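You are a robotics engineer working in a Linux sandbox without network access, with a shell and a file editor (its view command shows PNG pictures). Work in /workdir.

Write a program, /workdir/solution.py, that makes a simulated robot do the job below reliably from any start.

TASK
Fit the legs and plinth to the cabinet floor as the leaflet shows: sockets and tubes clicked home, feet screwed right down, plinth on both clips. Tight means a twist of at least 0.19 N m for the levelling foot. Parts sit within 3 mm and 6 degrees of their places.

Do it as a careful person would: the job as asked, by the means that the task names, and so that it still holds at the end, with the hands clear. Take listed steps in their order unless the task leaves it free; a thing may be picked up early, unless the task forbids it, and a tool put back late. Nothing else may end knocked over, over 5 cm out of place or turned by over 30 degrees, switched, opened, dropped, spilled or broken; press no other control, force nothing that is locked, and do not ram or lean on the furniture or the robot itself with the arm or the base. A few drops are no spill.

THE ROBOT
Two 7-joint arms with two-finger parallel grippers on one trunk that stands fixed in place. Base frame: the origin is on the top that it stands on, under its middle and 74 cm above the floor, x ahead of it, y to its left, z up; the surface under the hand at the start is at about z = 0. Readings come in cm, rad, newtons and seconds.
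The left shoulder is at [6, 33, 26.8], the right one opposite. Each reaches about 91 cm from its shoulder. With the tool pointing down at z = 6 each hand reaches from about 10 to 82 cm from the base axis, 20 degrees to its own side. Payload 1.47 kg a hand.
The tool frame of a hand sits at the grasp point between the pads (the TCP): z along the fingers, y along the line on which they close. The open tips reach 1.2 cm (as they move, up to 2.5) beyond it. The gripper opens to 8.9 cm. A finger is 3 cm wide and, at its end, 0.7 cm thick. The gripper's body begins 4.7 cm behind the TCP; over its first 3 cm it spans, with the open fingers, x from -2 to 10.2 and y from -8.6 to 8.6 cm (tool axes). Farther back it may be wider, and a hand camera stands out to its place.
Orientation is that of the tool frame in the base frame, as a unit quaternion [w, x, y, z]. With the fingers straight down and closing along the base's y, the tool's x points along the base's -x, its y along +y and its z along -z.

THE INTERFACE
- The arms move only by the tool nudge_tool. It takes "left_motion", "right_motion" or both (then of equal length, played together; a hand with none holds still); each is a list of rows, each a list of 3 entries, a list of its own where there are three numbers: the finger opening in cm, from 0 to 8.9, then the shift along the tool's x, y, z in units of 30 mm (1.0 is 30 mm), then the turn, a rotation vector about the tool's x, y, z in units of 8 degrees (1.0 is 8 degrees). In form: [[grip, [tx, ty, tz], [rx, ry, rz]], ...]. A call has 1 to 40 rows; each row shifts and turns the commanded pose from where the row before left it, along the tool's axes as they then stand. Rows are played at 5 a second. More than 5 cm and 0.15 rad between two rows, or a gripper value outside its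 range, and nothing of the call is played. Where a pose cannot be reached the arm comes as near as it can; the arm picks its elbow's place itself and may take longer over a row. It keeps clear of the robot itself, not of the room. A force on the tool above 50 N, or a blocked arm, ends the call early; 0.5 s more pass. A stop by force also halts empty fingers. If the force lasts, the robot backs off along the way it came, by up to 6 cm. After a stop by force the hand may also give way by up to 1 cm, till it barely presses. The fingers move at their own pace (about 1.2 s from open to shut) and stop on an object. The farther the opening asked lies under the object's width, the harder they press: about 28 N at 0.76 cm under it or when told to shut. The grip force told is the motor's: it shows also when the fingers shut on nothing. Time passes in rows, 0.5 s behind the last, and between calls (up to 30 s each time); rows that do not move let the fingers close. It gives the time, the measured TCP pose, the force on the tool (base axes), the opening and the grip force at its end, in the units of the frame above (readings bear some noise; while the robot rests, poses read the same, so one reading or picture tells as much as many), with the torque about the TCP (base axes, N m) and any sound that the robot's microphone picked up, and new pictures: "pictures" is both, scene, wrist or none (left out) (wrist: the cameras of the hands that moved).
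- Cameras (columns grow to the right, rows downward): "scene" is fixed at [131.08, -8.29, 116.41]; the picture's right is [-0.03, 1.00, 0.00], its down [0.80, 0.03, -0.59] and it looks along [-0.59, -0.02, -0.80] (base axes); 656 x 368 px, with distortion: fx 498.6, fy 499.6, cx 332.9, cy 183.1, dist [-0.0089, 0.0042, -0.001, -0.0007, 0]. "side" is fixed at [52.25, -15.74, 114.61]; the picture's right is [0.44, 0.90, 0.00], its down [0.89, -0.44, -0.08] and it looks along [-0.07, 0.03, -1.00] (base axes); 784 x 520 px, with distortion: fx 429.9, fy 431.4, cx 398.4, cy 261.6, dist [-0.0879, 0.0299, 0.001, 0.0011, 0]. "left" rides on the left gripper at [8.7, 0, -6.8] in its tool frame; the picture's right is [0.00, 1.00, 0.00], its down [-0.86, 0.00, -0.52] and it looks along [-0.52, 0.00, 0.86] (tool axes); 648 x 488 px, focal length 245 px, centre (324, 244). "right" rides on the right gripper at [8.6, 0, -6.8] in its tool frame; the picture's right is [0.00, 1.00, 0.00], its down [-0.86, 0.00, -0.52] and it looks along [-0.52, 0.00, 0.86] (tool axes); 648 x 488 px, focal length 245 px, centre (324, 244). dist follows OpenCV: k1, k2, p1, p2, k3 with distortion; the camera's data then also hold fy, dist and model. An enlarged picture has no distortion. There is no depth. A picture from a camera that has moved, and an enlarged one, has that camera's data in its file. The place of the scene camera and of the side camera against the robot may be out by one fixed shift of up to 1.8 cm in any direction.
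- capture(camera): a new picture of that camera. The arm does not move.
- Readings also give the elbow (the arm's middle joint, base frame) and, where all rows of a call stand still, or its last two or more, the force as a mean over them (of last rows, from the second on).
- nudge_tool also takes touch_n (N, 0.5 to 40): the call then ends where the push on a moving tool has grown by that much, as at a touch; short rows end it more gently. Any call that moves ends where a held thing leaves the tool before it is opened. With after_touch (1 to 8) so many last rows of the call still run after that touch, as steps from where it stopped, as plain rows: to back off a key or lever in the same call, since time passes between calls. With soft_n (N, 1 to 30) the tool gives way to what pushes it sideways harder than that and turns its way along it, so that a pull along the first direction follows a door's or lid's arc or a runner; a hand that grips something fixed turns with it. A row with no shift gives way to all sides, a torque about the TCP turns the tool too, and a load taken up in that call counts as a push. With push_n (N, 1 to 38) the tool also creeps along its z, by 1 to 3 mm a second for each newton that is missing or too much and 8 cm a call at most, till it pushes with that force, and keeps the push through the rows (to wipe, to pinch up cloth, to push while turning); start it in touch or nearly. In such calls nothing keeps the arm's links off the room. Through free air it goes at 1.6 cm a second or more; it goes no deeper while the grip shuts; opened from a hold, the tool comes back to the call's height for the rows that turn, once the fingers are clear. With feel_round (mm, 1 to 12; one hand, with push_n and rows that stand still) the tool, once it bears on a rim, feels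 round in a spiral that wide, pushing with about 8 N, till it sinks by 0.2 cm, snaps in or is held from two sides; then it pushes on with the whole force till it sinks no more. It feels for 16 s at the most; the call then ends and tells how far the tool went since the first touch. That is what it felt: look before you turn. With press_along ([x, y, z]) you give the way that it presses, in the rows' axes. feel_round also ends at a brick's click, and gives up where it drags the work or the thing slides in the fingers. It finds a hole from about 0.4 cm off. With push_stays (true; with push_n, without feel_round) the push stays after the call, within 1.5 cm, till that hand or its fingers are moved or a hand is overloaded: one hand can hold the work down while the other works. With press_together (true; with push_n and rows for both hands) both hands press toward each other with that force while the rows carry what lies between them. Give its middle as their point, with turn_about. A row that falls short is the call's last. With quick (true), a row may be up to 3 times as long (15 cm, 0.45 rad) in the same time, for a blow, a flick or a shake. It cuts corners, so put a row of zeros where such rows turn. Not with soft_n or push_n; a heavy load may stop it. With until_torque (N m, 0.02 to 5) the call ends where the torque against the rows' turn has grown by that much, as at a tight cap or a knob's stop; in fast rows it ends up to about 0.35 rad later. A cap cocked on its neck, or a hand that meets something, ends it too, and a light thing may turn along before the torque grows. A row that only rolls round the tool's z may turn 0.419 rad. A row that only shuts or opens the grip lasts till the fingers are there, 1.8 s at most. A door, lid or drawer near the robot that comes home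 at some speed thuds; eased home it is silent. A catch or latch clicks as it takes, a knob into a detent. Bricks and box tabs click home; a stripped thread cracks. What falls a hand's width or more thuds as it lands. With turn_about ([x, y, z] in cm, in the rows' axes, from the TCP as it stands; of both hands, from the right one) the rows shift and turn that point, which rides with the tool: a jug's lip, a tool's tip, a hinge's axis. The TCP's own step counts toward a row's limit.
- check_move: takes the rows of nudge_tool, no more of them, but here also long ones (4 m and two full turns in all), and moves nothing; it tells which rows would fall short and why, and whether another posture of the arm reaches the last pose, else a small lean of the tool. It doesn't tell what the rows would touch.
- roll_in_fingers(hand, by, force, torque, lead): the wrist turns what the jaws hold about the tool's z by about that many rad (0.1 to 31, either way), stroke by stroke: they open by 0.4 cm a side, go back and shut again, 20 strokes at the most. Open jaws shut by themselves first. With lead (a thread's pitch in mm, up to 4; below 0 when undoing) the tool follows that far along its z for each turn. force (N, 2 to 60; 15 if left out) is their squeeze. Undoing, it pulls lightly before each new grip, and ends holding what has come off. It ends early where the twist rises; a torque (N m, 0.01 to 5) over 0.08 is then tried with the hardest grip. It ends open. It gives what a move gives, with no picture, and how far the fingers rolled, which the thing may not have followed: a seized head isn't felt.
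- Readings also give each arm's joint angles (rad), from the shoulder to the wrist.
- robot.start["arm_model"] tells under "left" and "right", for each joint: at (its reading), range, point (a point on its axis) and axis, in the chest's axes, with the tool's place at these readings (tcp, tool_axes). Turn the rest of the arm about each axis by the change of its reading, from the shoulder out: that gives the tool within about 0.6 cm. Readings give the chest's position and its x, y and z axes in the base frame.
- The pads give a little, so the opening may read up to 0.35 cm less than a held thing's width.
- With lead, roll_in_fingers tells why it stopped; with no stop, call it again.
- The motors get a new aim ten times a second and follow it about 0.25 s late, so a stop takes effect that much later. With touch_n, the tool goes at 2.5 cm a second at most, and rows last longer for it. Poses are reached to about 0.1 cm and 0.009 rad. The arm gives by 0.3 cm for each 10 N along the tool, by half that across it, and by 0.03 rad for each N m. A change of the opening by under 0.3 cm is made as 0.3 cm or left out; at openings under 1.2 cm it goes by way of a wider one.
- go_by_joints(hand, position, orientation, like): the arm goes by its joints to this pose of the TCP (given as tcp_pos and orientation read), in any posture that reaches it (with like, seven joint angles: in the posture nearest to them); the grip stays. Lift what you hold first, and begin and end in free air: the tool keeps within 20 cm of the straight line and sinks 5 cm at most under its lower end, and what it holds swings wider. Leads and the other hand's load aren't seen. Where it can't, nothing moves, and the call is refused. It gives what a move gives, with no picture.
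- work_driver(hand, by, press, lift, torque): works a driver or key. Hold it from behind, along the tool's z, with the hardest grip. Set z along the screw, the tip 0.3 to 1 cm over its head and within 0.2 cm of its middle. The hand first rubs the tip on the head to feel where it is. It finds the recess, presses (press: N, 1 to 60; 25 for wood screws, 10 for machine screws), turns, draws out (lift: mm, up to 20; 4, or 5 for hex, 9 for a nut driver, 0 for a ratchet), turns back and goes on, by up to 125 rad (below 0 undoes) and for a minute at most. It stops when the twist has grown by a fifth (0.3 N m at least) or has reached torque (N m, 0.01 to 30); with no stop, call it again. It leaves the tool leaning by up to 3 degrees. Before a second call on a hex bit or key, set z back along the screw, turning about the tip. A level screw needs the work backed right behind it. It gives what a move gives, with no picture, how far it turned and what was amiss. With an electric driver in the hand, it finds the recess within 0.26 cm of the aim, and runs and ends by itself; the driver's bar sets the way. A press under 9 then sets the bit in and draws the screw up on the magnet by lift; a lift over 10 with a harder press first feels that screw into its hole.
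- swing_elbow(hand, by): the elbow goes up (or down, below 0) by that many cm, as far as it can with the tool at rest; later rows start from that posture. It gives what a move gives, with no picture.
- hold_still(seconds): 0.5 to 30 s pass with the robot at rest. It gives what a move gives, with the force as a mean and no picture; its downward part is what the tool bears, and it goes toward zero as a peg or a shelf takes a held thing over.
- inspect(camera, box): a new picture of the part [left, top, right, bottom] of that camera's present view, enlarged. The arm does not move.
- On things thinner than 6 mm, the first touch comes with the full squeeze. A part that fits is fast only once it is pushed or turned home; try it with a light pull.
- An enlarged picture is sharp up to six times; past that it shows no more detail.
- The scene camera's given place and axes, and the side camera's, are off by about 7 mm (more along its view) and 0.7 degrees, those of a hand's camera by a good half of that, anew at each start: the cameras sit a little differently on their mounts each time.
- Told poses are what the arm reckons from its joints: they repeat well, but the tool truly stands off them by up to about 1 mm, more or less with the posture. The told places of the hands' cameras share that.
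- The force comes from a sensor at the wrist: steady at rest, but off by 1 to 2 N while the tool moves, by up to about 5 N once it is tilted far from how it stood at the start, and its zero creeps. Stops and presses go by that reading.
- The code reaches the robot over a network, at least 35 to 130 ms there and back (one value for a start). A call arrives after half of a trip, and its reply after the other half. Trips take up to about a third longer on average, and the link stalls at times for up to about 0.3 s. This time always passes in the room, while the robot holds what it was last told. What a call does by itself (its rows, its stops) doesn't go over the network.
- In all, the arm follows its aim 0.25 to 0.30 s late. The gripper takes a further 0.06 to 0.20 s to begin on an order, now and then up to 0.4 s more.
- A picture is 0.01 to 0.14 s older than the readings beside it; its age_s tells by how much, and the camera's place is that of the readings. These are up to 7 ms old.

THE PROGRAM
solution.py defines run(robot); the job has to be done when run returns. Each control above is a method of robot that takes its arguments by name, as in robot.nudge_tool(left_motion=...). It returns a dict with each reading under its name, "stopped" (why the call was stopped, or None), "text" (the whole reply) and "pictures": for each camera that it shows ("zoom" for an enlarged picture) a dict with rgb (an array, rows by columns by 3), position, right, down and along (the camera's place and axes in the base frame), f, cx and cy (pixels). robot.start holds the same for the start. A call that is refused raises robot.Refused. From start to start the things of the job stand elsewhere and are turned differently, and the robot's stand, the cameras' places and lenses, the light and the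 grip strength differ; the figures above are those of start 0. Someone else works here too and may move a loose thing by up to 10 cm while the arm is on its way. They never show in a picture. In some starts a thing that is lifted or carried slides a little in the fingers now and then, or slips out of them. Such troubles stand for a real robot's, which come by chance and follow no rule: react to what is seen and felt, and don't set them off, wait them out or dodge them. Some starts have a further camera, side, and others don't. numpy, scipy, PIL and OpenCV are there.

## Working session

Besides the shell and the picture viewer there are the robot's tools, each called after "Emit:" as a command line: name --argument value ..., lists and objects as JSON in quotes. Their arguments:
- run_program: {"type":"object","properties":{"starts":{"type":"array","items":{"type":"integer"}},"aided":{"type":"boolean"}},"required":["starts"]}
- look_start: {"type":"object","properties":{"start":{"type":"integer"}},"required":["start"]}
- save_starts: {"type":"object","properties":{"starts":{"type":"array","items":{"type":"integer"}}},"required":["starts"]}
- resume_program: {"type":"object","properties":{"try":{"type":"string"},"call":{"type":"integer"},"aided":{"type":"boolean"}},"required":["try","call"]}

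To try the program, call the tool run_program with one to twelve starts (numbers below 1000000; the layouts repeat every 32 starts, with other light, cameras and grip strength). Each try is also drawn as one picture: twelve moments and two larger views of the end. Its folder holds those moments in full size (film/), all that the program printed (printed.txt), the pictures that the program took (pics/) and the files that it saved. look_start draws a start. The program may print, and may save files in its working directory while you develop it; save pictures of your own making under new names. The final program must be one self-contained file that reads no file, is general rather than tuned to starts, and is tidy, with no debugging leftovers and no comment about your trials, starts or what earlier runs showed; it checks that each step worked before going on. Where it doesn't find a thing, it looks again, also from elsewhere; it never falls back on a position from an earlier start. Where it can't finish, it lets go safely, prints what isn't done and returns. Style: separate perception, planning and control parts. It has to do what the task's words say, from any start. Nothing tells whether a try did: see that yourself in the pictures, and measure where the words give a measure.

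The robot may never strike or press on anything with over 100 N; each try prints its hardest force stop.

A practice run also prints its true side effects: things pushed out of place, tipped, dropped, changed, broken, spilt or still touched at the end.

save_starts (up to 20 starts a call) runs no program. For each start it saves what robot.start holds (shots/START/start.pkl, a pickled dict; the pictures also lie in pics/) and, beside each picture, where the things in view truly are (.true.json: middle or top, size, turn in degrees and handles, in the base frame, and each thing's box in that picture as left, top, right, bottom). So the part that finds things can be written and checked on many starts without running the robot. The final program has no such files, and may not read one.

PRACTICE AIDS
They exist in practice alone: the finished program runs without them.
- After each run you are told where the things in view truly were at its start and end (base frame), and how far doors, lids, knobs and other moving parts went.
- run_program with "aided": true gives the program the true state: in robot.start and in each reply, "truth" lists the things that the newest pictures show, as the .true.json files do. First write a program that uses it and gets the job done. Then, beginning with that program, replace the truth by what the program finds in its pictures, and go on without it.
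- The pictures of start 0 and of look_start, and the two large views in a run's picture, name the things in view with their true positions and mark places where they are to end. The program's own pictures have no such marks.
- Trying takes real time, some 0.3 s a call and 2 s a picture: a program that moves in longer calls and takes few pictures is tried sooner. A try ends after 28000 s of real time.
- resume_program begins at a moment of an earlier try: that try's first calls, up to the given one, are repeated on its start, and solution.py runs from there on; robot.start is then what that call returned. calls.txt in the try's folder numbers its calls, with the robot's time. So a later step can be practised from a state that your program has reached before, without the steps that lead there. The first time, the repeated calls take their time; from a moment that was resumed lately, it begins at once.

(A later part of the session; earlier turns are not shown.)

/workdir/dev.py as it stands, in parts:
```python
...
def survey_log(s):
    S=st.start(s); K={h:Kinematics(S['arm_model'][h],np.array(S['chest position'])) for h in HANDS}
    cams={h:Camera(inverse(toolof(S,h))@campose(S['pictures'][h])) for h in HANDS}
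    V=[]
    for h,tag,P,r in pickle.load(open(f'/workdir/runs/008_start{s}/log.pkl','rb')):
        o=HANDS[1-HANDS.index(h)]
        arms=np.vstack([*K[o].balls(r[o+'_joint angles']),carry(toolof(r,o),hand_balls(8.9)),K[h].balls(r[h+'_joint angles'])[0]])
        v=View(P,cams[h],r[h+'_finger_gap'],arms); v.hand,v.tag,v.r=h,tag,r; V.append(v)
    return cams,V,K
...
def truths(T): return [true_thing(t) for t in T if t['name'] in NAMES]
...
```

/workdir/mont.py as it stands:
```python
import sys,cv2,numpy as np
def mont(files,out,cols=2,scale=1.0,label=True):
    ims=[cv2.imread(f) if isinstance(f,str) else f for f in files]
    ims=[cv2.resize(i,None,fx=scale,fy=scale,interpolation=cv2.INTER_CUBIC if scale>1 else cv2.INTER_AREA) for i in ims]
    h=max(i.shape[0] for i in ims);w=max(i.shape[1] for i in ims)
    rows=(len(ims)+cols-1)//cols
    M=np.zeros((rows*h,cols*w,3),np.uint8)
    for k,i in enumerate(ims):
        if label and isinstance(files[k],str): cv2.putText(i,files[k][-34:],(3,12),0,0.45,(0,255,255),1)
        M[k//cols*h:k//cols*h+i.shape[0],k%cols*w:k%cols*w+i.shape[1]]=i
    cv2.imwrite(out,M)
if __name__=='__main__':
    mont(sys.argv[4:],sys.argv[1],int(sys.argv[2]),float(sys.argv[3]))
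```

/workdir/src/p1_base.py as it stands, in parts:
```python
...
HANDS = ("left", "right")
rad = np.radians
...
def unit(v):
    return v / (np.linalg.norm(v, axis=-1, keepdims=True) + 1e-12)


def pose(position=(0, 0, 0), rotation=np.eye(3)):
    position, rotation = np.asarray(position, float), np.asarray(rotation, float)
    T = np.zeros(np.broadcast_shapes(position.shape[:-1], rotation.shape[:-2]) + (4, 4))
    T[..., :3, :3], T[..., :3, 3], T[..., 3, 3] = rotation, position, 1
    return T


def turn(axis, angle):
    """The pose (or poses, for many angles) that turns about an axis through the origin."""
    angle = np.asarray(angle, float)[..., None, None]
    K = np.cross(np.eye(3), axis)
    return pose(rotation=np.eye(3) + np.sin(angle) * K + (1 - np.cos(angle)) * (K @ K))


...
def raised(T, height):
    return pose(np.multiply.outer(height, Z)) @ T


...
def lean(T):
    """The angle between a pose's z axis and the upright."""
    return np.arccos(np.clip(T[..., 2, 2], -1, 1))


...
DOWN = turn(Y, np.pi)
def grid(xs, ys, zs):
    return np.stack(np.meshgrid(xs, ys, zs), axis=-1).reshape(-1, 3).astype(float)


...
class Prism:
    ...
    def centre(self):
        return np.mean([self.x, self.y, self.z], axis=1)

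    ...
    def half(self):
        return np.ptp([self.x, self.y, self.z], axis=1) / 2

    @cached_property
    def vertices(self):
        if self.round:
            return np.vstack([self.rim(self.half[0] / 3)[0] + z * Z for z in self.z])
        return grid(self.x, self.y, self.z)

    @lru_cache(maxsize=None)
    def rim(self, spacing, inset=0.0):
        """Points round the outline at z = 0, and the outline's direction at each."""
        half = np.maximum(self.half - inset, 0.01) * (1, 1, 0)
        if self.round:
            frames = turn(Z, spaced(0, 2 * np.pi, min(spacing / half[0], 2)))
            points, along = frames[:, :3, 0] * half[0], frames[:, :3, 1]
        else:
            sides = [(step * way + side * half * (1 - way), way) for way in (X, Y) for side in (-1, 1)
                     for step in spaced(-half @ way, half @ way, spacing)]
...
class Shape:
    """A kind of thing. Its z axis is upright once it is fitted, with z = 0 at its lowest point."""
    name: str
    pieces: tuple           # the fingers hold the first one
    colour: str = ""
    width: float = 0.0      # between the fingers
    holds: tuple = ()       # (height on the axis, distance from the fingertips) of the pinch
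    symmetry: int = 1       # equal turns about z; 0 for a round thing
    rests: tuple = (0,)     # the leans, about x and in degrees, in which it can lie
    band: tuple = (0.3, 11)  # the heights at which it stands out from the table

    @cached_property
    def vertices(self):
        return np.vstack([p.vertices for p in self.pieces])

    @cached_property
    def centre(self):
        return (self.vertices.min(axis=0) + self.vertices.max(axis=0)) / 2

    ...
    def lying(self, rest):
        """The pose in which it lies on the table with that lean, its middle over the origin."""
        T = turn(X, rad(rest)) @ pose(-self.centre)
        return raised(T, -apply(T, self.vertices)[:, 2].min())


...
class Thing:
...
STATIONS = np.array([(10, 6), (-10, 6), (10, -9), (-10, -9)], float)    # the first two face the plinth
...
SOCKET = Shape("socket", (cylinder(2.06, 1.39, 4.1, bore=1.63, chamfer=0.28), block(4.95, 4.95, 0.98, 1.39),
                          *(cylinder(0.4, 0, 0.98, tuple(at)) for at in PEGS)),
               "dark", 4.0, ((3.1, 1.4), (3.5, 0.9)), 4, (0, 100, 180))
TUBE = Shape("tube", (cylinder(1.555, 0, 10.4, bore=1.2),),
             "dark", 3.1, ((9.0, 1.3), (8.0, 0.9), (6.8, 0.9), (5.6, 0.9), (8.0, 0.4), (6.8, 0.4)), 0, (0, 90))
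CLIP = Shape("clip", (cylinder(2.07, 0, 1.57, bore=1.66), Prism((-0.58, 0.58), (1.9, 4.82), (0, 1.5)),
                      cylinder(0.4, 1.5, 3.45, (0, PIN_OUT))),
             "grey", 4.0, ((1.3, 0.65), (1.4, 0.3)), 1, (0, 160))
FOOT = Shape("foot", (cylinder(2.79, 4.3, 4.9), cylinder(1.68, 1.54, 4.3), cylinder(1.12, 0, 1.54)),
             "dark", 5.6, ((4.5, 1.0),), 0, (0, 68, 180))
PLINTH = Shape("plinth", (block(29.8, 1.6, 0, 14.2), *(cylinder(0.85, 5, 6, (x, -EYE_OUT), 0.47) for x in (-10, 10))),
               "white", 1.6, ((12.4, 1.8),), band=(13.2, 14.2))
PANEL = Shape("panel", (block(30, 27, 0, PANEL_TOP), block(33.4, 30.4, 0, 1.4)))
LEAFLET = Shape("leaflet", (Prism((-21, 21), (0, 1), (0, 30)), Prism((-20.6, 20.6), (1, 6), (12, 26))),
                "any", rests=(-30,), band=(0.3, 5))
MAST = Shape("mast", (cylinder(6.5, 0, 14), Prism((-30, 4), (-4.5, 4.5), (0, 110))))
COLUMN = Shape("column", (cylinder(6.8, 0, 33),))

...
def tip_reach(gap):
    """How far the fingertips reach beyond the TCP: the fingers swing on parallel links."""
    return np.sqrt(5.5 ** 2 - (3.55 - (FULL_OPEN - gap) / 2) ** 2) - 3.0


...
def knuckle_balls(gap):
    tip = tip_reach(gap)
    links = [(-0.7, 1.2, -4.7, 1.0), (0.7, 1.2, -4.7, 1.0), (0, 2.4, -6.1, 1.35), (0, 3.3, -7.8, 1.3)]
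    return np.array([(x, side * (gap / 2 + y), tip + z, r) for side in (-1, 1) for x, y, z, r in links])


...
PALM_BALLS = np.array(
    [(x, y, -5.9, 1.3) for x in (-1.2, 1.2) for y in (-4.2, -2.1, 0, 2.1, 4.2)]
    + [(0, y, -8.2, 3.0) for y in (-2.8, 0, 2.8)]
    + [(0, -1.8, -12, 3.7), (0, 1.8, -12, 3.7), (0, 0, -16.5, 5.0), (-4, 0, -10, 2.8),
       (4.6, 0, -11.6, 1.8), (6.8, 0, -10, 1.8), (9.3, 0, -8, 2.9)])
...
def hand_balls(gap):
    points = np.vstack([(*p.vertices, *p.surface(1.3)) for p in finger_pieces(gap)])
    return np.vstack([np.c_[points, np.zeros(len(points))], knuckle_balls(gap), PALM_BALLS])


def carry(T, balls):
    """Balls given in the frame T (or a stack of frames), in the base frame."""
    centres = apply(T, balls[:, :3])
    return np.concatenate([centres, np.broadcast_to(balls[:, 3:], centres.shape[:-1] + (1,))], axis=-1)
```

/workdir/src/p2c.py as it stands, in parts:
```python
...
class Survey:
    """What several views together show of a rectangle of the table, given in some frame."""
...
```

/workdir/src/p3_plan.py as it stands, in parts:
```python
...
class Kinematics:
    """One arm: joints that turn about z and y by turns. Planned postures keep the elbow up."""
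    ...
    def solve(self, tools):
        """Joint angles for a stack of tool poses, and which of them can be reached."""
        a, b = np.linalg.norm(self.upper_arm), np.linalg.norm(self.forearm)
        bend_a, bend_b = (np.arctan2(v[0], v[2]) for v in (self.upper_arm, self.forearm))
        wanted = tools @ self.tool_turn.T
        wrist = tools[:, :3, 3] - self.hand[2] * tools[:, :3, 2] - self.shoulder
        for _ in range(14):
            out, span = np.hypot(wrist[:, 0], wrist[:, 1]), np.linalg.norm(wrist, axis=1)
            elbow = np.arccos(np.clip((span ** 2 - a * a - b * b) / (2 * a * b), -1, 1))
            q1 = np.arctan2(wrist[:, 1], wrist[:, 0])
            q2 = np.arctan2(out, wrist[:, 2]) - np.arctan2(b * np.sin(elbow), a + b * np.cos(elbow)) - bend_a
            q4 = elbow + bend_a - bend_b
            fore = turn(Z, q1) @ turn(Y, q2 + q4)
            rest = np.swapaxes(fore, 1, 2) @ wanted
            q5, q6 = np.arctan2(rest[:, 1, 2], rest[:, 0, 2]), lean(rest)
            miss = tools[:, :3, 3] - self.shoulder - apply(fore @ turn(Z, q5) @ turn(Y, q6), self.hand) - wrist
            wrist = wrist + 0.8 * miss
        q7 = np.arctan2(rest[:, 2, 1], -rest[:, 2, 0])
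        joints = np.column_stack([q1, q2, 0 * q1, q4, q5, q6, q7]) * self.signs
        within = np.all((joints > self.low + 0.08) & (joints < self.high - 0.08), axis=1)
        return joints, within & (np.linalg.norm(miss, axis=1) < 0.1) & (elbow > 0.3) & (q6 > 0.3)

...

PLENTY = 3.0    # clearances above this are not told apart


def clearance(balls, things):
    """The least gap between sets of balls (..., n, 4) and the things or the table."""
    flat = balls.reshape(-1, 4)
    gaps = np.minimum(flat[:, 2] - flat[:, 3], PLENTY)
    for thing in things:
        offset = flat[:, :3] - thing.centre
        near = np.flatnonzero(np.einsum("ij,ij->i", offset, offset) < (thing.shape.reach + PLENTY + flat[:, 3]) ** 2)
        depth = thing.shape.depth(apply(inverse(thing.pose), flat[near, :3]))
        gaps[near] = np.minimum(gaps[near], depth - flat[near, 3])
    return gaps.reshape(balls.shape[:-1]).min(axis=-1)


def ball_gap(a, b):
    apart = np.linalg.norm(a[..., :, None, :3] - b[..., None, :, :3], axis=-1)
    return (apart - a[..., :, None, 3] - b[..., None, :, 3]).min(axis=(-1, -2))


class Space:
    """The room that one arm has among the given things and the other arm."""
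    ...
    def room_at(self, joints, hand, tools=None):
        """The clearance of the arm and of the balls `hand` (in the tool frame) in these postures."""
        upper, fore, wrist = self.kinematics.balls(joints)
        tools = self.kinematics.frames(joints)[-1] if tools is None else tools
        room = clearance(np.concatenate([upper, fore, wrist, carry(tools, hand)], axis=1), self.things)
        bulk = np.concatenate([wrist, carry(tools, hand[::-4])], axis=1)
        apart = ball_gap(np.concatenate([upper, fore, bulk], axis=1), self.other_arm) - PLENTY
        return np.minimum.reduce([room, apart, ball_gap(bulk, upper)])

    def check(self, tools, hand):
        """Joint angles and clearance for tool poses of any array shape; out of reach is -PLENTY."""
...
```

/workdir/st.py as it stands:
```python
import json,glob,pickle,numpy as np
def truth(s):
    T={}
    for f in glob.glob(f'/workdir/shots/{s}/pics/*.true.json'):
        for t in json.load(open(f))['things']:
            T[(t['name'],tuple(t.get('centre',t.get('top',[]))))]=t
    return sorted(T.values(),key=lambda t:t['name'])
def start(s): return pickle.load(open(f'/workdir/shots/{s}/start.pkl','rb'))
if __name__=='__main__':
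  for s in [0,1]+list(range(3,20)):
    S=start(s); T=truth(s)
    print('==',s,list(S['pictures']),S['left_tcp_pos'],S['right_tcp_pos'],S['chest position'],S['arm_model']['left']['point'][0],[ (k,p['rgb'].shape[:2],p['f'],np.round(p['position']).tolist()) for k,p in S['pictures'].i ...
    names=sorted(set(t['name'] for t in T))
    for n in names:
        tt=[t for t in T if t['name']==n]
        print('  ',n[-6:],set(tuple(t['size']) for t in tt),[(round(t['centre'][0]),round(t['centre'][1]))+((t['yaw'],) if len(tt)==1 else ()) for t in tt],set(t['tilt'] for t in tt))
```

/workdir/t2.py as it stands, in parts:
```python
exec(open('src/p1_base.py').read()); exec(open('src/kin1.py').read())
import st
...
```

```bash
cd /workdir && python3 - <<'E'
s=open('src/p1_base.py').read()
s=s.replace('''    pieces: tuple           # the fingers hold the first one
    colour: str = ""
    width: float = 0.0      # between the fingers
    holds: tuple = ()       # (height on the axis, distance from the fingertips) of the pinch
''','''    pieces: tuple
    colour: str = ""
    holds: tuple = ()       # pinches, best first: (piece, height on the axis, distance from the fingertips)
''')
s=s.replace('"dark", 4.0, ((3.1, 1.4), (3.5, 0.9)), 4,','"dark", ((0, 3.1, 1.3), (0, 3.5, 0.9), (0, 3.7, 0.5)), 4,')
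s=s.replace('''             "dark", 3.1, ((9.0, 1.3), (8.0, 0.9), (6.8, 0.9), (5.6, 0.9), (8.0, 0.4), (6.8, 0.4)), 0, (0, 90))''','''             "dark", tuple((0, height, depth) for depth in (1.4, 0.2, -0.3) for height in (7.8, 6.5, 9, 5.2)), 0, (0, 90))''')
s=s.replace('"grey", 4.0, ((1.3, 0.65), (1.4, 0.3)), 1,','"grey", ((0, 1.3, 0.55), (0, 1.3, 0.1)), 1,')
s=s.replace('"dark", 5.6, ((4.5, 1.0),), 0,','"dark", ((0, 4.6, 1.2), (0, 4.6, 0.6)), 0,')
s=s.replace('"white", 1.6, ((12.4, 1.8),)','"white", ((0, 12.4, 1.8),)')
s=s.replace('''    return np.vstack([np.c_[points, np.zeros(len(points))], knuckle_balls(gap), PALM_BALLS])''','''    return np.vstack([as_balls(points), knuckle_balls(gap), PALM_BALLS])''')
s=s.replace('''@lru_cache(maxsize=None)
def hand_balls''','''def as_balls(points):
    return np.c_[points, np.zeros(len(points))]


@lru_cache(maxsize=None)
def hand_balls''')
open('src/p1_base.py','w').write(s)
s=open('src/p3_plan.py').read()
s=s.replace("within = np.all((joints > self.low + 0.08) & (joints < self.high - 0.08), axis=1)","within = np.all((joints > self.low + 0.15) & (joints < self.high - 0.15), axis=1)")
i=s.index('def clearance'); j=s.index('def ball_gap')
s=s[:i]+'''def clearance(balls, things):
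    """The least gap between sets of balls (..., n, 4) and the things or the table, which counts double."""
    flat = balls.reshape(-1, 4)
    gaps = np.minimum(2 * (flat[:, 2] - flat[:, 3]), PLENTY)
    for thing in things:
        offset = flat[:, :3] - thing.centre
        near = np.flatnonzero(np.einsum("ij,ij->i", offset, offset) < (thing.shape.reach + PLENTY + flat[:, 3]) ** 2)
        if len(near):
            gaps[near] = np.minimum(gaps[near], thing.depth(flat[near, :3]) - flat[near, 3])
    return gaps.reshape(balls.shape[:-1]).min(axis=-1)


'''+s[j:]
s=s.replace("PLENTY = 3.0 ","PLENTY = 1.5 ").replace("self.other_arm) - PLENTY","self.other_arm) - 3")
open('src/p3_plan.py','w').write(s)
E
cat > src/p3b.py <<'E'


BACK_OFF = 5.0              # from the grasp up to where the hand looks at the part
STEEPEST = rad(62)          # the most that the tool leans from pointing down


@dataclass
class Transfer:
    """How a thing is taken and where it is put."""
    merit: float
    hand: str
    start: np.ndarray       # the thing's pose, one of those that look alike
    grasp: np.ndarray       # the tool's pose in the thing's frame
    width: float
    opening: float
    target: np.ndarray


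def tilt(tools):
    return np.pi - lean(tools)


def backed_off(tools, length=BACK_OFF):
    """Tool poses drawn back along the steepest way that lies in the plane of the fingers."""
    closing = tools[..., :3, 1]
    return pose(length * unit(Z - closing[..., 2:] * closing)) @ tools


def look_alikes(shape, poses, step=15):
    """These poses of a shape and those, turned about its axis, that serve as well."""
    spins = turn(Z, rad(np.arange(0, 360, 360 / shape.symmetry if shape.symmetry else step)))
    return (np.reshape(poses, (-1, 1, 4, 4)) @ spins).reshape(-1, 4, 4)


@lru_cache(maxsize=None)
def grasps_of(shape, hold):
    """The width of a pinch, and all tool poses in the shape's frame that make it and touch nothing else."""
    number, height, depth = hold
    piece = shape.pieces[number]
    width = 2 * piece.half[1]
    spin, pitch, _ = rad(grid(np.arange(0, 360, 10 if piece.round else 180), np.arange(-180, 180, 7.5), [0])).T
    grasps = pose(height * Z) @ turn(Z, spin) @ DOWN @ turn(Y, pitch) @ pose((depth - tip_reach(width)) * Z)
    balls = carry(grasps, hand_balls(width))
    gaps = [other.depth(balls[..., :3]) - balls[..., 3] + 0.2 * (other is piece) for other in shape.pieces]
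    return width, grasps[np.min(gaps, axis=(0, 2)) > 0.15]


def room_to_take(space, tools, width):
    """For each tool pose: the posture, the clearance on the way in, and the opening that gives it."""
    joints, room = space.check(np.stack([tools, backed_off(tools)]), PALM_BALLS)
    room, opening = room.min(axis=0), np.zeros(len(tools))
    good = np.flatnonzero(room > 0)
    if len(good):
        way_in, slacks = np.stack([tools[good], backed_off(tools[good], 3.5)]), np.array([1.0, 0.5, 0.25])
        rooms = [np.minimum(clearance(carry(way_in, hand_balls(width + 2 * slack)), space.things).min(axis=0), slack)
                 for slack in slacks]
        shut = clearance(carry(tools[good], hand_balls(width)), [])
        room[good] = np.minimum.reduce([room[good], np.max(rooms, axis=0), shut])
        opening[good] = width + 2 * slacks[np.argmax(rooms, axis=0)]
    return joints[0], room, opening


def room_to_put(space, tools, width, stroke):
    """For each tool pose: the posture, and the clearance on the way down by `stroke` and out again."""
    joints, room = space.check(raised(tools[:, None], np.array([0, stroke / 2, stroke])), hand_balls(width + 0.8))
    return joints[:, 0], room.min(axis=1)


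def plan_transfer(spaces, thing, targets, stroke, steepest=STEEPEST, least_room=0.12):
    """The best way for either hand to bring the thing to one of the target poses, or None."""
    def worth(room):
        return np.where(room > least_room, np.minimum(room, 0.45) + 0.2 * np.minimum(room, 1), -np.inf)

    shape, best, ideal = thing.shape, Transfer(-1e9, *[None] * 6), 1.5 * worth(PLENTY)
    starts = [thing.pose]
    if shape is TUBE:
        starts.append(thing.pose @ pose(2 * shape.centre) @ turn(X, np.pi))
    for (rank, hold), start, (hand, space) in itertools.product(enumerate(shape.holds), starts, spaces.items()):
        width, grasps = grasps_of(shape, hold)
        tilts = np.arccos(np.clip(-grasps[:, :3, 2] @ targets[:, 2, :3].T, -1, 1))
        put_costs = np.where(tilts < steepest, 0.12 * (tilts + tilts ** 2), np.inf)
        costs = 0.02 * rank + 0.15 * tilt(start @ grasps) ** 2 + 0.3 * np.abs(grasps[:, :3, 1] @ start[2, :3])
        bounds = np.where(tilt(start @ grasps) < STEEPEST, ideal - costs - put_costs.min(axis=1), -np.inf)
        for batch in np.array_split(np.argsort(-bounds), 16):
            batch = batch[bounds[batch] > best.merit + 0.04]
            if not len(batch):
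                break
            postures, rooms, openings = room_to_take(space, start @ grasps[batch], width)
            hopes = bounds[batch] - worth(PLENTY) + worth(rooms)
            for n in np.argsort(-hopes)[:8]:
                allowed = np.flatnonzero(np.isfinite(put_costs[batch[n]]))
                if hopes[n] > best.merit + 0.02:
                    ends, room = room_to_put(space, targets[allowed] @ grasps[batch[n]], width, stroke)
                    merits = (worth(rooms[n]) + 0.5 * worth(room) - costs[batch[n]] - put_costs[batch[n], allowed]
                              - 0.01 * np.abs(ends - postures[n]).sum(axis=1))
                    if merits.max() > best.merit:
                        best = Transfer(merits.max(), hand, start, grasps[batch[n]], width, openings[n],
                                        targets[allowed[merits.argmax()]])
                        best.dbg = (hold, round(rooms[n], 2), round(room[merits.argmax()], 2))  #DBG
    return best if best.hand else None
E
cat > tmp/pl.py <<'E'
exec(open('dev.py').read())
SEAT={SOCKET:(.9,3.5),TUBE:(2.4,5),CLIP:(5.3,9.5),FOOT:(11.4,3.5)}
for s in map(int,sys.argv[1:]):
    S=st.start(s); K={h:Kinematics(S['arm_model'][h],np.array(S['chest position'])) for h in HANDS}
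    T=[t for t in truths(st.truth(s)) if t.shape is not PANEL]; b=[t for t in T if t.shape is PLINTH][0]
    P=pose([b.centre[0]-28.85,b.centre[1]+29.1,0])@turn(Z,rad(135))
    T+=[Thing(PANEL,P),Thing(MAST,pose()),Thing(COLUMN,pose([6,-33,0])),Thing(COLUMN,pose([6,33,0])),Thing(LEAFLET,P@pose([-22,41,0])@LEAFLET.lying(-30))]
    park={'left':pose([28,52,36])@turn(Z,rad(220))@DOWN,'right':pose([38,-42,38])@turn(Z,rad(165))@DOWN}
    ob={h:np.vstack([*K[h].balls(K[h].solve(park[h][None])[0][0]),carry(park[h],PALM_BALLS[-9:])]) for h in HANDS}
    def spaces(t): return {h:Space(K[h],[x for x in T if x is not t],ob[HANDS[1-HANDS.index(h)]]) for h in HANDS}
    out=[];t0=time.time()
    def say(sh,p): 
        a,c=np.degrees(tilt(p.start@p.grasp)),np.degrees(tilt(p.target@p.grasp))
        out.append(sh.name[0]+p.hand[0].upper()+('' if a<1 and p.dbg[1]>.45 else '(%d/%d r%.2f)'%(a,c,p.dbg[1])))
    for sh in (SOCKET,TUBE,CLIP,FOOT):
        loose=[t for t in T if t.shape is sh]
        for st_ in sorted(STATIONS[:2 if sh is CLIP else 4],key=lambda x:x[0]*(1 if sh in(SOCKET,CLIP) else -1)):
            if not loose: break
            tg=P@pose([*st_,SEAT[sh][0]])
            pl=[(plan_transfer(spaces(t),t,look_alikes(sh,tg),SEAT[sh][1],.01 if sh is FOOT else STEEPEST),t) for t in loose]
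            pl=[p for p in pl if p[0]]
            if pl: p,t=max(pl,key=lambda p:p[0].merit); say(sh,p)
            else:
                t=loose[0]; p=plan_transfer(spaces(t),t,look_alikes(TUBE,P@pose([0,-1.5,1.8])),4); out.append('STAGE' if p else 'FAIL %s %s'%(sh.name,t.centre)); p and say(sh,p)
            t.pose=tg; loose.remove(t)
    p=plan_transfer(spaces(b),b,(P@pose([0,12.14,1.8]))[None],4); say(PLINTH,p) if p else out.append('FAIL plinth')
    print(s,*out,'%.0fs'%(time.time()-t0),flush=True)
E
(python3 tmp/pl.py 0 1 3 4 5 6 7 8 9 10 > tmp/a.txt 2>&1 &  python3 tmp/pl.py 11 12 13 14 15 16 17 18 19 > tmp/b.txt 2>&1; wait); cat tmp/a.txt tmp/b.txt
```

```text
0 FAIL socket [25.5   8.    2.05] FAIL socket [22.2  16.4   2.05] FAIL socket [15.4  -4.1   2.05] FAIL socket [10.    8.7   2.05] FAIL tube [ 62.4  -15.9    1.55] FAIL tube [ 78.2  -23.3    1.55] FAIL tube [ 60.2  -22.5    1.55] FAIL tube [ 67.9  -29.9    1.55] FAIL clip [31.6  12.2   1.73] FAIL clip [ 6.9  20.8   1.73] FAIL foot [ 55.1  -37.9    2.45] FAIL foot [ 43.2  -41.1    2.45] FAIL foot [ 33.4  -39.     2.45] FAIL foot [ 80.7  -41.4    2.45] FAIL plinth 10s
1 FAIL socket [26.6   7.9   2.05] FAIL socket [25.7  22.    2.05] FAIL socket [22.2   0.2   2.05] FAIL socket [15.4   8.8   2.05] FAIL tube [ 71.2 -16.6   5.2] FAIL tube [ 79.1  -20.7    1.55] FAIL tube [ 60.7  -19.7    1.55] FAIL tube [ 69.1 -23.4   5.2] FAIL clip [33.   15.    1.73] FAIL clip [22.2  31.1   1.73] FAIL foot [ 64.   -33.1    2.45] FAIL foot [ 40.7  -32.9    2.45] FAIL foot [ 51.9  -27.7    2.45] FAIL foot [ 54.9  -40.9    2.45] FAIL plinth 15s
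3 FAIL socket [27.1  14.4   2.05] FAIL socket [16.   26.5   2.05] FAIL socket [20.1  10.7   2.05] FAIL socket [ 3.1  12.7   2.05] FAIL tube [ 64.  -10.4   5.2] FAIL tube [ 68.4  -19.2    1.55] FAIL tube [ 59.  -15.1   5.2] FAIL tube [ 51.8  -26.9    1.55] FAIL clip [34.1  21.7   1.73] FAIL clip [24.1  31.3   1.73] FAIL foot [ 55.5  -21.3    2.45] FAIL foot [ 31.5  -21.5    2.45] FAIL foot [ 39.1  -35.1    2.45] FAIL foot [ 72.2  -43.6    2.45] FAIL plinth 16s
4 FAIL socket [30.3  10.9   2.05] FAIL socket [10.2  14.1   2.05] FAIL socket [25.2   5.8   2.05] FAIL socket [15.9  -8.4   2.05] FAIL tube [72.1  -6.2   1.55] FAIL tube [ 84.1  -18.3    1.55] FAIL tube [ 66.4  -16.3    1.55] FAIL tube [ 72.3  -23.5    1.55] FAIL clip [36.5  17.9   1.73] FAIL clip [26.4  24.2   1.73] FAIL foot [ 63.1  -23.2    2.45] FAIL foot [ 55.   -41.1    2.45] FAIL foot [ 51.6  -31.8    2.45] FAIL foot [ 65.7  -34.2    2.45] FAIL plinth 10s
5 FAIL socket [25.7   5.7   2.05] FAIL socket [22.   12.9   2.05] FAIL socket [12.9  -4.2   2.05] FAIL socket [12.3   6.9   2.05] FAIL tube [ 69.6 -18.5   5.2] FAIL tube [ 76.2  -24.9    1.55] FAIL tube [ 59.9  -22.7    1.55] FAIL tube [ 69.2  -29.3    1.55] FAIL clip [36.   16.1   1.73] FAIL clip [13.7  22.8   1.73] FAIL foot [ 34.2  -32.5    2.45] FAIL foot [ 50.   -36.1    2.45] FAIL foot [ 75.   -44.1    2.45] FAIL foot [ 51.   -48.2    2.45] FAIL plinth 12s
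6 FAIL socket [26.5  15.2   2.05] FAIL socket [ 7.4  17.6   2.05] FAIL socket [21.6   6.    2.05] FAIL socket [18.7  18.3   2.05] FAIL tube [ 67.4  -11.3    1.55] FAIL tube [ 78.   -20.9    1.55] FAIL tube [ 60.5  -22.3    1.55] FAIL tube [ 73.   -28.4    1.55] FAIL clip [37.4  18.1   1.73] FAIL clip [23.5  25.3   1.73] FAIL foot [ 42.9  -32.9    2.45] FAIL foot [ 54.5  -30.1    2.45] FAIL foot [ 51.8  -42.     2.45] FAIL foot [ 63.4  -34.9    2.45] FAIL plinth 10s
7 FAIL socket [34.8  16.6   2.05] FAIL socket [25.9  24.1   2.05] FAIL socket [24.2   3.5   2.05] FAIL socket [11.    4.8   2.05] FAIL tube [71.6  -7.    1.55] FAIL tube [ 73.8  -13.     1.55] FAIL tube [ 65.8 -14.9   5.2] FAIL tube [ 74.9  -23.2    1.55] FAIL clip [38.2  24.    1.73] FAIL clip [17.   36.4   1.73] FAIL foot [ 61.   -20.1    2.45] FAIL foot [ 68.4  -29.5    2.45] FAIL foot [ 46.2  -32.5    2.45] FAIL foot [ 59.2  -39.8    2.45] FAIL plinth 12s
8 FAIL socket [32.4  14.4   2.05] FAIL socket [27.6  20.4   2.05] FAIL socket [24.1   5.3   2.05] FAIL socket [18.4  13.2   2.05] FAIL tube [69.8  -8.4   1.55] FAIL tube [ 85.5  -17.5    1.55] FAIL tube [ 69.7 -14.    5.2] FAIL tube [ 71.7 -19.9   5.2] FAIL clip [41.8  21.3   1.73] FAIL clip [19.8  25.2   1.73] FAIL foot [ 63.8  -22.1    2.45] FAIL foot [ 65.   -33.5    2.45] FAIL foot [ 78.3  -14.9    2.45] FAIL foot [ 52.6  -30.9    2.45] FAIL plinth 15s
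9 FAIL socket [28.8  16.3   2.05] FAIL socket [26.   27.5   2.05] FAIL socket [21.6  -8.3   2.05] FAIL socket [16.6  21.7   2.05] FAIL tube [75.8  -9.5   1.55] FAIL tube [ 83.   -15.8    1.55] FAIL tube [ 69.5  -13.8    1.55] FAIL tube [ 75.2 -21.7   5.2] FAIL clip [39.4  21.    1.73] FAIL clip [36.3  33.6   1.73] FAIL foot [ 61.3  -20.7    2.45] FAIL foot [ 57.   -40.8    2.45] FAIL foot [ 42.8  -32.     2.45] FAIL foot [ 69.4  -26.7    2.45] FAIL plinth 11s
10 FAIL socket [36.2  12.7   1.95] FAIL socket [22.2  23.9   2.05] FAIL socket [18.8   4.3   2.05] FAIL socket [ 8.5  12.5   2.05] FAIL tube [ 74.4  -12.7    1.55] FAIL tube [ 82.6  -17.4    1.55] FAIL tube [ 65.6 -16.5   5.2] FAIL tube [ 68.5  -23.3    1.55] FAIL clip [35.6  27.6   1.73] FAIL clip [25.7  31.2   1.73] FAIL foot [ 86.7  -38.9    2.45] FAIL foot [ 56.6  -25.1    2.45] FAIL foot [ 39.3  -23.6    2.45] FAIL foot [ 51.5  -33.2    2.45] FAIL plinth 11s
11 FAIL socket [35.7  12.5   2.05] FAIL socket [24.1  22.    2.05] FAIL socket [23.1   5.    2.05] FAIL socket [21.6  14.4   2.05] FAIL tube [72.5  -5.3   1.55] FAIL tube [ 74.5  -12.5    1.55] FAIL tube [ 64.6  -15.8    1.55] FAIL tube [ 73.9  -22.5    1.55] FAIL clip [40.5  26.8   1.73] FAIL clip [23.6  34.    1.73] FAIL foot [ 58.1  -41.     2.45] FAIL foot [ 64.6  -30.4    2.45] FAIL foot [ 61.1  -22.5    2.45] FAIL foot [ 46.9  -30.8    2.45] FAIL plinth 10s
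12 FAIL socket [24.    8.7   2.05] FAIL socket [17.5  12.6   2.05] FAIL socket [10.   -2.2   2.05] FAIL socket [4.2  9.1  2.05] FAIL tube [62.6  -7.9   1.55] FAIL tube [ 71.1  -18.5    1.55] FAIL tube [ 58.3 -19.7   5.2] FAIL tube [ 64.3  -24.     1.55] FAIL clip [30.3  14.1   1.73] FAIL clip [12.4  24.    1.73] FAIL foot [ 55.9  -30.9    2.45] FAIL foot [ 46.5  -41.1    2.45] FAIL foot [ 35.2  -31.3    2.45] FAIL foot [ 62.8  -36.7    2.45] FAIL plinth 14s
13 FAIL socket [24.3   8.3   2.05] FAIL socket [18.2  20.9   2.05] FAIL socket [15.6  -2.    2.05] FAIL socket [11.9   9.4   2.05] FAIL tube [ 66.7  -20.8    1.55] FAIL tube [ 73.2  -24.8    1.55] FAIL tube [ 61.1  -24.     1.55] FAIL tube [ 69.7  -30.8    1.55] FAIL clip [31.2  12.6   1.73] FAIL clip [23.   26.5   1.73] FAIL foot [ 63.1  -55.3    2.45] FAIL foot [ 55.2  -35.     2.45] FAIL foot [ 33.8  -31.     2.45] FAIL foot [ 40.1  -44.8    2.45] FAIL plinth 10s
14 FAIL socket [25.5   7.2   2.05] FAIL socket [18.9  16.1   2.05] FAIL socket [17.8   1.4   2.05] FAIL socket [10.2  14.3   2.05] FAIL tube [ 64.3  -14.2    1.55] FAIL tube [ 73.1  -22.     1.55] FAIL tube [ 62.1  -25.5    1.55] FAIL tube [ 62.2  -35.2    1.55] FAIL clip [33.6  15.3   1.73] FAIL clip [21.   27.1   1.73] FAIL foot [ 26.2  -24.     2.45] FAIL foot [ 40.3  -40.7    2.45] FAIL foot [ 49.5  -34.3    2.45] FAIL foot [ 52.3  -44.3    2.45] FAIL plinth 10s
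15 FAIL socket [29.1  13.7   2.05] FAIL socket [21.4  24.8   2.05] FAIL socket [19.9  -0.8   2.05] FAIL socket [12.   14.2   2.05] FAIL tube [ 71.2  -10.5    1.55] FAIL tube [ 79.9 -18.8   5.2] FAIL tube [ 60.   -21.3    1.55] FAIL tube [ 70.7  -18.5    1.55] FAIL clip [37.9  21.5   1.73] FAIL clip [24.2  36.1   1.73] FAIL foot [ 46.4  -31.9    2.45] FAIL foot [ 71.6  -28.9    2.45] FAIL foot [ 62.9  -32.2    2.45] FAIL foot [ 54.4  -39.4    2.45] FAIL plinth 11s
16 FAIL socket [24.4  18.9   2.05] FAIL socket [ 8.4  21.2   2.05] FAIL socket [19.6   9.1   2.05] FAIL socket [8.9  8.3  2.05] FAIL tube [68.2  -9.5   1.55] FAIL tube [ 75.5  -19.     1.55] FAIL tube [ 58.   -14.4    1.55] FAIL tube [ 69.4  -23.5    1.55] FAIL clip [33.   28.3   1.73] FAIL clip [21.5  33.    1.73] FAIL foot [ 53.3  -22.1    2.45] FAIL foot [ 58.9  -28.5    2.45] FAIL foot [ 39.7  -30.8    2.45] FAIL foot [ 46.   -36.3    2.45] FAIL plinth 10s
17 FAIL socket [24.2   6.3   2.05] FAIL socket [14.1  20.9   2.05] FAIL socket [11.6  -7.9   2.05] FAIL socket [8.5  9.7  2.05] FAIL tube [ 65.2  -17.2    1.55] FAIL tube [ 66.   -26.7    1.55] FAIL tube [ 57.8 -20.1   5.2] FAIL tube [ 69.9  -31.5    1.55] FAIL clip [30.2  15.7   1.73] FAIL clip [20.7  26.3   1.73] FAIL foot [ 53.4  -31.     2.45] FAIL foot [ 36.9  -37.7    2.45] FAIL foot [ 45.   -41.3    2.45] FAIL foot [ 57.7  -40.6    2.45] FAIL plinth 13s
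18 FAIL socket [25.8  10.1   2.05] FAIL socket [30.1  17.4   2.05] FAIL socket [14.7  -0.2   2.05] FAIL socket [17.1  23.8   2.05] FAIL tube [73.1  -8.1   1.55] FAIL tube [ 79.6  -16.     1.55] FAIL tube [ 66.7 -14.5   5.2] FAIL tube [ 74.3 -22.1   5.2] FAIL clip [39.   20.4   1.73] FAIL clip [30.5  29.8   1.73] FAIL foot [ 63.   -19.9    2.45] FAIL foot [ 65.7  -32.1    2.45] FAIL foot [ 43.   -27.8    2.45] FAIL foot [ 52.9  -33.3    2.45] FAIL plinth 15s
19 FAIL socket [23.1   8.8   2.05] FAIL socket [15.   14.9   2.05] FAIL socket [15.9  -4.5   2.05] FAIL socket [8.3  9.4  2.05] FAIL tube [ 64.5  -17.     1.55] FAIL tube [ 74.8  -23.4    1.55] FAIL tube [ 56.4  -25.5    1.55] FAIL tube [ 64.6  -23.9    1.55] FAIL clip [31.6  13.    1.73] FAIL clip [12.4  23.6   1.73] FAIL foot [ 58.9  -36.2    2.45] FAIL foot [ 31.7  -32.9    2.45] FAIL foot [ 68.3  -54.2    2.45] FAIL foot [ 49.   -40.     2.45] FAIL plinth 9s
```

```bash
cd /workdir && sed -i 's/cylinder(6.8, 0, 33)/cylinder(6.6, 0, 26)/' src/p1_base.py && sed -i "s/'FAIL %s %s'%(sh.name,t.centre)/'FAIL %s %d,%d'%(sh.name,*t.centre[:2])/" tmp/pl.py && cat > tmp/v2.py <<'E'
exec(open('dev.py').read())
for sh in (SOCKET,TUBE,CLIP,FOOT,PLINTH):
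    w,G=grasps_of(sh,sh.holds[0]); print(sh.name,w,len(G),np.unique(np.degrees(tilt(G)).round()))
E
python3 tmp/v2.py; python3 tmp/pl.py 0
```

```text
socket 4.12 184 [  0.   8.  90. 180.]
tube 3.11 1404 [  0.   8.  15.  22.  30.  37.  38.  45.  52.  60.  67.  68.  75.  82.  90.  97.  98. 105. 112. 120. 128. 135. 142.]
clip 4.14 680 [  0.   8.  15.  22.  30.  37.  38.  45.  52.  60.  67.  68.  75.  82.  90.  97.  98. 105. 112. 120. 128. 135. 142. 150. 158. 165. 173. 180.]
foot 5.58 1728 [  0.   8.  15.  22.  30.  37.  38.  45.  52.  60.  67.  68.  75.  82.  90.  97.  98. 105. 112. 120. 128. 135. 142. 150. 158. 165. 173. 180.]
plinth 1.6 18 [ 0.  8. 15. 22. 30. 37. 45.]
0 sR sR sL sL(7/7 r1.00) tL(37/52 r0.89) tR(37/52 r0.96) tR(31/59 r0.47) tR(52/37 r0.48) cR cL(29/29 r0.93) fR fR fR STAGE fR(14/14 r1.00) pR 5s
```

```bash
cd /workdir && (python3 tmp/pl.py 1 3 4 5 6 7 8 9 10 > tmp/a.txt 2>&1 &  python3 tmp/pl.py 11 12 13 14 15 16 17 18 19 > tmp/b.txt 2>&1; wait); cat tmp/a.txt tmp/b.txt | sed 's/ r1.00//g; s/ r0\./ ./g'
```

```text
1 sL sL sL sL(7/7) tR tR tR(29/59 .74) FAIL tube 79,-20 cR cL(22/22) fR fR fR fR pR 5s
3 sL sL sL(29/29) sL(29/29 .83) tR tR tR(29/59 .98) tR(29/59 .45) cR cL(14/14) fR fR fR fR pR 6s
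4 sL sL sR sL(14/14) tL(37/52 .86) tR(29/59 .75) tR(35/59 .43) FAIL tube 84,-18 cR cL(7/7) fR fR fR STAGE fR(14/14) pR 6s
5 sR sL sL sL tR tR(37/52 .96) tR(38/52 .50) FAIL tube 76,-24 cR cL(29/29 .93) fR fR fR fR pR 5s
6 sL sL sR(7/7) sL(22/22) tL(29/59 .80) tR(38/52 .98) tR(29/59 .48) tR(35/59 .43) cR cL(14/14) fR fR fR fR pR 5s
7 sL sL sL(7/7) sL(7/7) tR tR(37/52 .96) tR(31/59 .47) tR(37/52 .47) cR cL(37/37 .62) fR fR fR fR pR 5s
8 sR sL sL sL(7/7) tR tR tR(35/59 .43) FAIL tube 85,-17 cR cL(22/22) fR fR fR STAGE fR(14/14 .93) pR(7/7) 5s
9 sR sL sL(14/14) sL(22/22) tR tR(29/59) tR(37/52 .96) tR(31/59 .44) cR cL fR fR fR fR pR(7/7) 5s
10 sL sL sL(14/14) sL(14/14) tR tL(37/52 .96) tR(37/52 .96) tR(29/59) cL cL(14/14) fR fR fL STAGE fR(29/29) pR 4s
11 sR sR sL sR(7/7 .97) tL(37/52 .96) tL(37/52 .96) tR(37/52 .67) tL(44/45 .50) cR cL(22/22) fR fR fR fR pR 6s
12 sL sR(7/7) sL(22/22) sL(52/52 .47) tR tR(37/52 .96) tR(37/52 .96) tR(29/59 .91) cR cL(37/37 .50) fR fR fR STAGE fR(14/14) pR 8s
13 sR sL sL(7/7) sR(14/14) tR(29/59 .91) tR(31/59) tR(35/59 .43) FAIL tube 69,-30 cR cL(14/14) fR fR fR fR pR 6s
14 sR sL sR(7/7) sL(14/14) tR(37/52 .96) tR(37/52 .96) tR(35/59 .43) tR(35/59 .43) cR cL(29/29 .93) fR fR fR STAGE fR(7/7) pR 5s
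15 sL sR sL(14/14) sL(22/22) tR(14/14) tL(44/45 .50) tR(52/37 .48) tL(38/52 .98) cR cL(14/14) fR fR fR STAGE fR(14/14) pR(7/7) 6s
16 sR sL sL(7/7) sL(29/29) tR(37/52 .96) tR(29/59 .46) tL(44/45 .50) tR(35/59 .43) cL cL(29/29 .93) fR fR fR fR pR 6s
17 sR sL sL(14/14) sL(22/22) tR tR(37/52 .80) tL(52/37 .48) tR(35/59 .43) cR cL(22/22) fR fR fR fR pR 5s
18 sL sL sR(7/7) sL(22/22) tR tR tL(37/52 .96) tR(37/52 .93) cR cL(7/7) fR fR fL fR pR 5s
19 sR sL sR(7/7 .93) sL(14/14) tR(44/45 .50) tR(37/52 .96) tL(30/59 .50) tR(31/59 .25) cR cL(37/37 .62) fR fR fR fR pR 6s
```

```bash
cd /workdir
cat src/e5.py | cut -c1-220 | tail -32; grep -i -E "push|snap|roll|stroke" runs/00[67]_start0/printed.txt | cut -c20-330 | tail -24
```

```text
        b.setgrip(h,5.5)
        if not goj(b,h,c+[0,0,10],down(yaw+off)):
            print(robot.check_move(left_motion=b.rows(h,c+[0,0,3.1],down(yaw+off)))['text'][-600:]); continue
        b.move(h,c+[0,0,3.1],step=1.5); b.setgrip(h,2.5); b.move(h,c+[0,0,18],step=3)
        goj(b,h,st+[0,0,16],down(135+off)); b.move(h,st+[0,0,14.7],down(135+off)); tr(b,h,'clip'); b.pic(h,'k')
        b.move(h,st+[0,0,12],down(135+off),step=.2,touch_n=4)
        b.move(h,st+[0,0,5],down(135+off),step=.5,touch_n=6); tr(b,h,'clip'); b.pic(h,'k2')
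        b.setgrip(h,5); b.move(h,st+[0,0,18]); tr(b,h,'clip')
    goj(b,h,[28,25,25],down(150))
    h='right'
    for (x,y),st,man in[((55.1,-37.9),S[1],1),((43.2,-41.1),S[0],0)]:
        R=down(225) if man else down(150); b.setgrip(h,7)
        if man: R=down(-45)
        goj(b,h,[x,y,24],R); b.move(h,[x,y,7.5],R,step=3);b.move(h,[x,y,5.8],R,step=.5,touch_n=5); b.setgrip(h,4.5); z=b.pose(h)[0][2]; b.move(h,[x,y,24],R,step=3)
        R=down(np.degrees(np.arctan2(st[1]+33,st[0]-6))+180+170)
        goj(b,h,[*st[:2],22],R); p=np.array([*st[:2],13.2+z]); b.move(h,p,R)
        T=min(tr(b,h,'foot'),key=lambda t:np.linalg.norm(t['centre'][:2]-st[:2])); p=b.pose(h)[0]; p[:2]+=st[:2]-T['centre'][:2]
        b.move(h,p,R); b.pic(h,'f%d'%man)
        b.move(h,p-[0,0,3],R,step=.15,touch_n=3); tr(b,h,'foot')
        if man:
            for k in range(6):
                for j in range(2):
                    b.play(h,[[4.5,[0,0,0],[0,0,2.9]]]*7,push_n=5,until_torque=.3); b.show(h,'turn')
                    if b.last['stopped']: break
                tr(b,h,'foot')
                if b.last['stopped']: print(b.last['stopped']); break
                b.setgrip(h,6.8); b.play(h,[[6.8,[0,0,0],[0,0,-2.9]]]*14); b.setgrip(h,4.5)
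            b.setgrip(h,4.5)
        else:
            for k in range(2):
                b.last=robot.roll_in_fingers(hand=h,by=31,force=20,torque=.3,lead=3); b.show(h,'roll'); tr(b,h,'foot')
        b.setgrip(h,7); b.move(h,[*st[:2],24]); tr(b,h,'foot');tr(b,h,'tube')
nted.txt:push10 t=129.5 [29.24, -8.26, 12.75] F [-0.4, -0.6, 9.5] T [-0.09, 0.04, 0.01] gap 3.07 27.6 stop  []
nted.txt:push20 t=131.3 [29.19, -8.34, 12.64] F [-1.5, -1.6, 18.7] T [-0.1, 0.06, 0.02] gap 3.07 28.0 stop  ['heard: snap']
nted.txt:push28 t=133.1 [29.18, -8.34, 12.63] F [0.2, -2.1, 28.9] T [-0.09, 0.01, 0.02] gap 3.07 27.8 stop  []
nted.txt:push36 t=134.9 [29.13, -8.4, 11.24] F [1.3, 3.1, 23.1] T [0.03, -0.01, 0.07] gap 3.07 27.7 stop  []
nted.txt:push10 t=147.0 [43.26, -22.63, 4.94] F [-1.8, 0.9, 10.2] T [-0.06, 0.09, -0.04] gap 3.97 28.1 stop  []
nted.txt:push20 t=148.8 [43.28, -22.61, 4.93] F [-1.4, -0.6, 18.9] T [-0.06, 0.03, -0.02] gap 3.97 27.9 stop  []
nted.txt:push28 t=150.6 [43.23, -22.61, 4.81] F [-2.9, 0.3, 28.9] T [-0.13, 0.21, -0.05] gap 3.97 28.0 stop  ['heard: snap']
nted.txt:push36 t=152.4 [43.23, -22.6, 4.8] F [0.2, -1.4, 34.5] T [0.01, 0.08, 0.03] gap 3.97 28.3 stop  []
nted.txt:push10 t=188.8 [43.27, -22.47, 12.75] F [-3.3, -0.8, 10.2] T [-0.13, 0.18, 0.0] gap 3.2 27.5 stop  []
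nted.txt:push20 t=190.6 [43.36, -22.47, 12.76] F [-6.5, -2.1, 19.7] T [-0.23, 0.4, 0.01] gap 3.2 28.1 stop  []
nted.txt:push28 t=192.4 [43.44, -22.53, 12.31] F [-6.4, -4.8, 25.1] T [-0.37, 0.38, 0.02] gap 3.2 27.6 stop  []
nted.txt:push36 t=194.2 [43.41, -22.63, 10.23] F [-7.1, -6.6, 22.8] T [-0.22, 0.23, 0.08] gap 3.2 27.7 stop  ['heard: snap']
nted.txt:roll t=375.7 [29.11, -8.39, 17.45] F [-0.2, 0.4, 0.1] T [-0.05, -0.03, 0.0] gap 6.8 0.1 stop the twist at the wrist rose to the torque asked for ['fingers rolled: 18.972', 'strokes: 8']
nted.txt:roll t=387.9 [29.12, -8.36, 17.47] F [-0.1, 0.4, -0.1] T [-0.04, -0.02, 0.0] gap 6.88 0.0 stop the twist at the wrist rose to the torque asked for ['fingers rolled: 0.017', 'strokes: 2']
```

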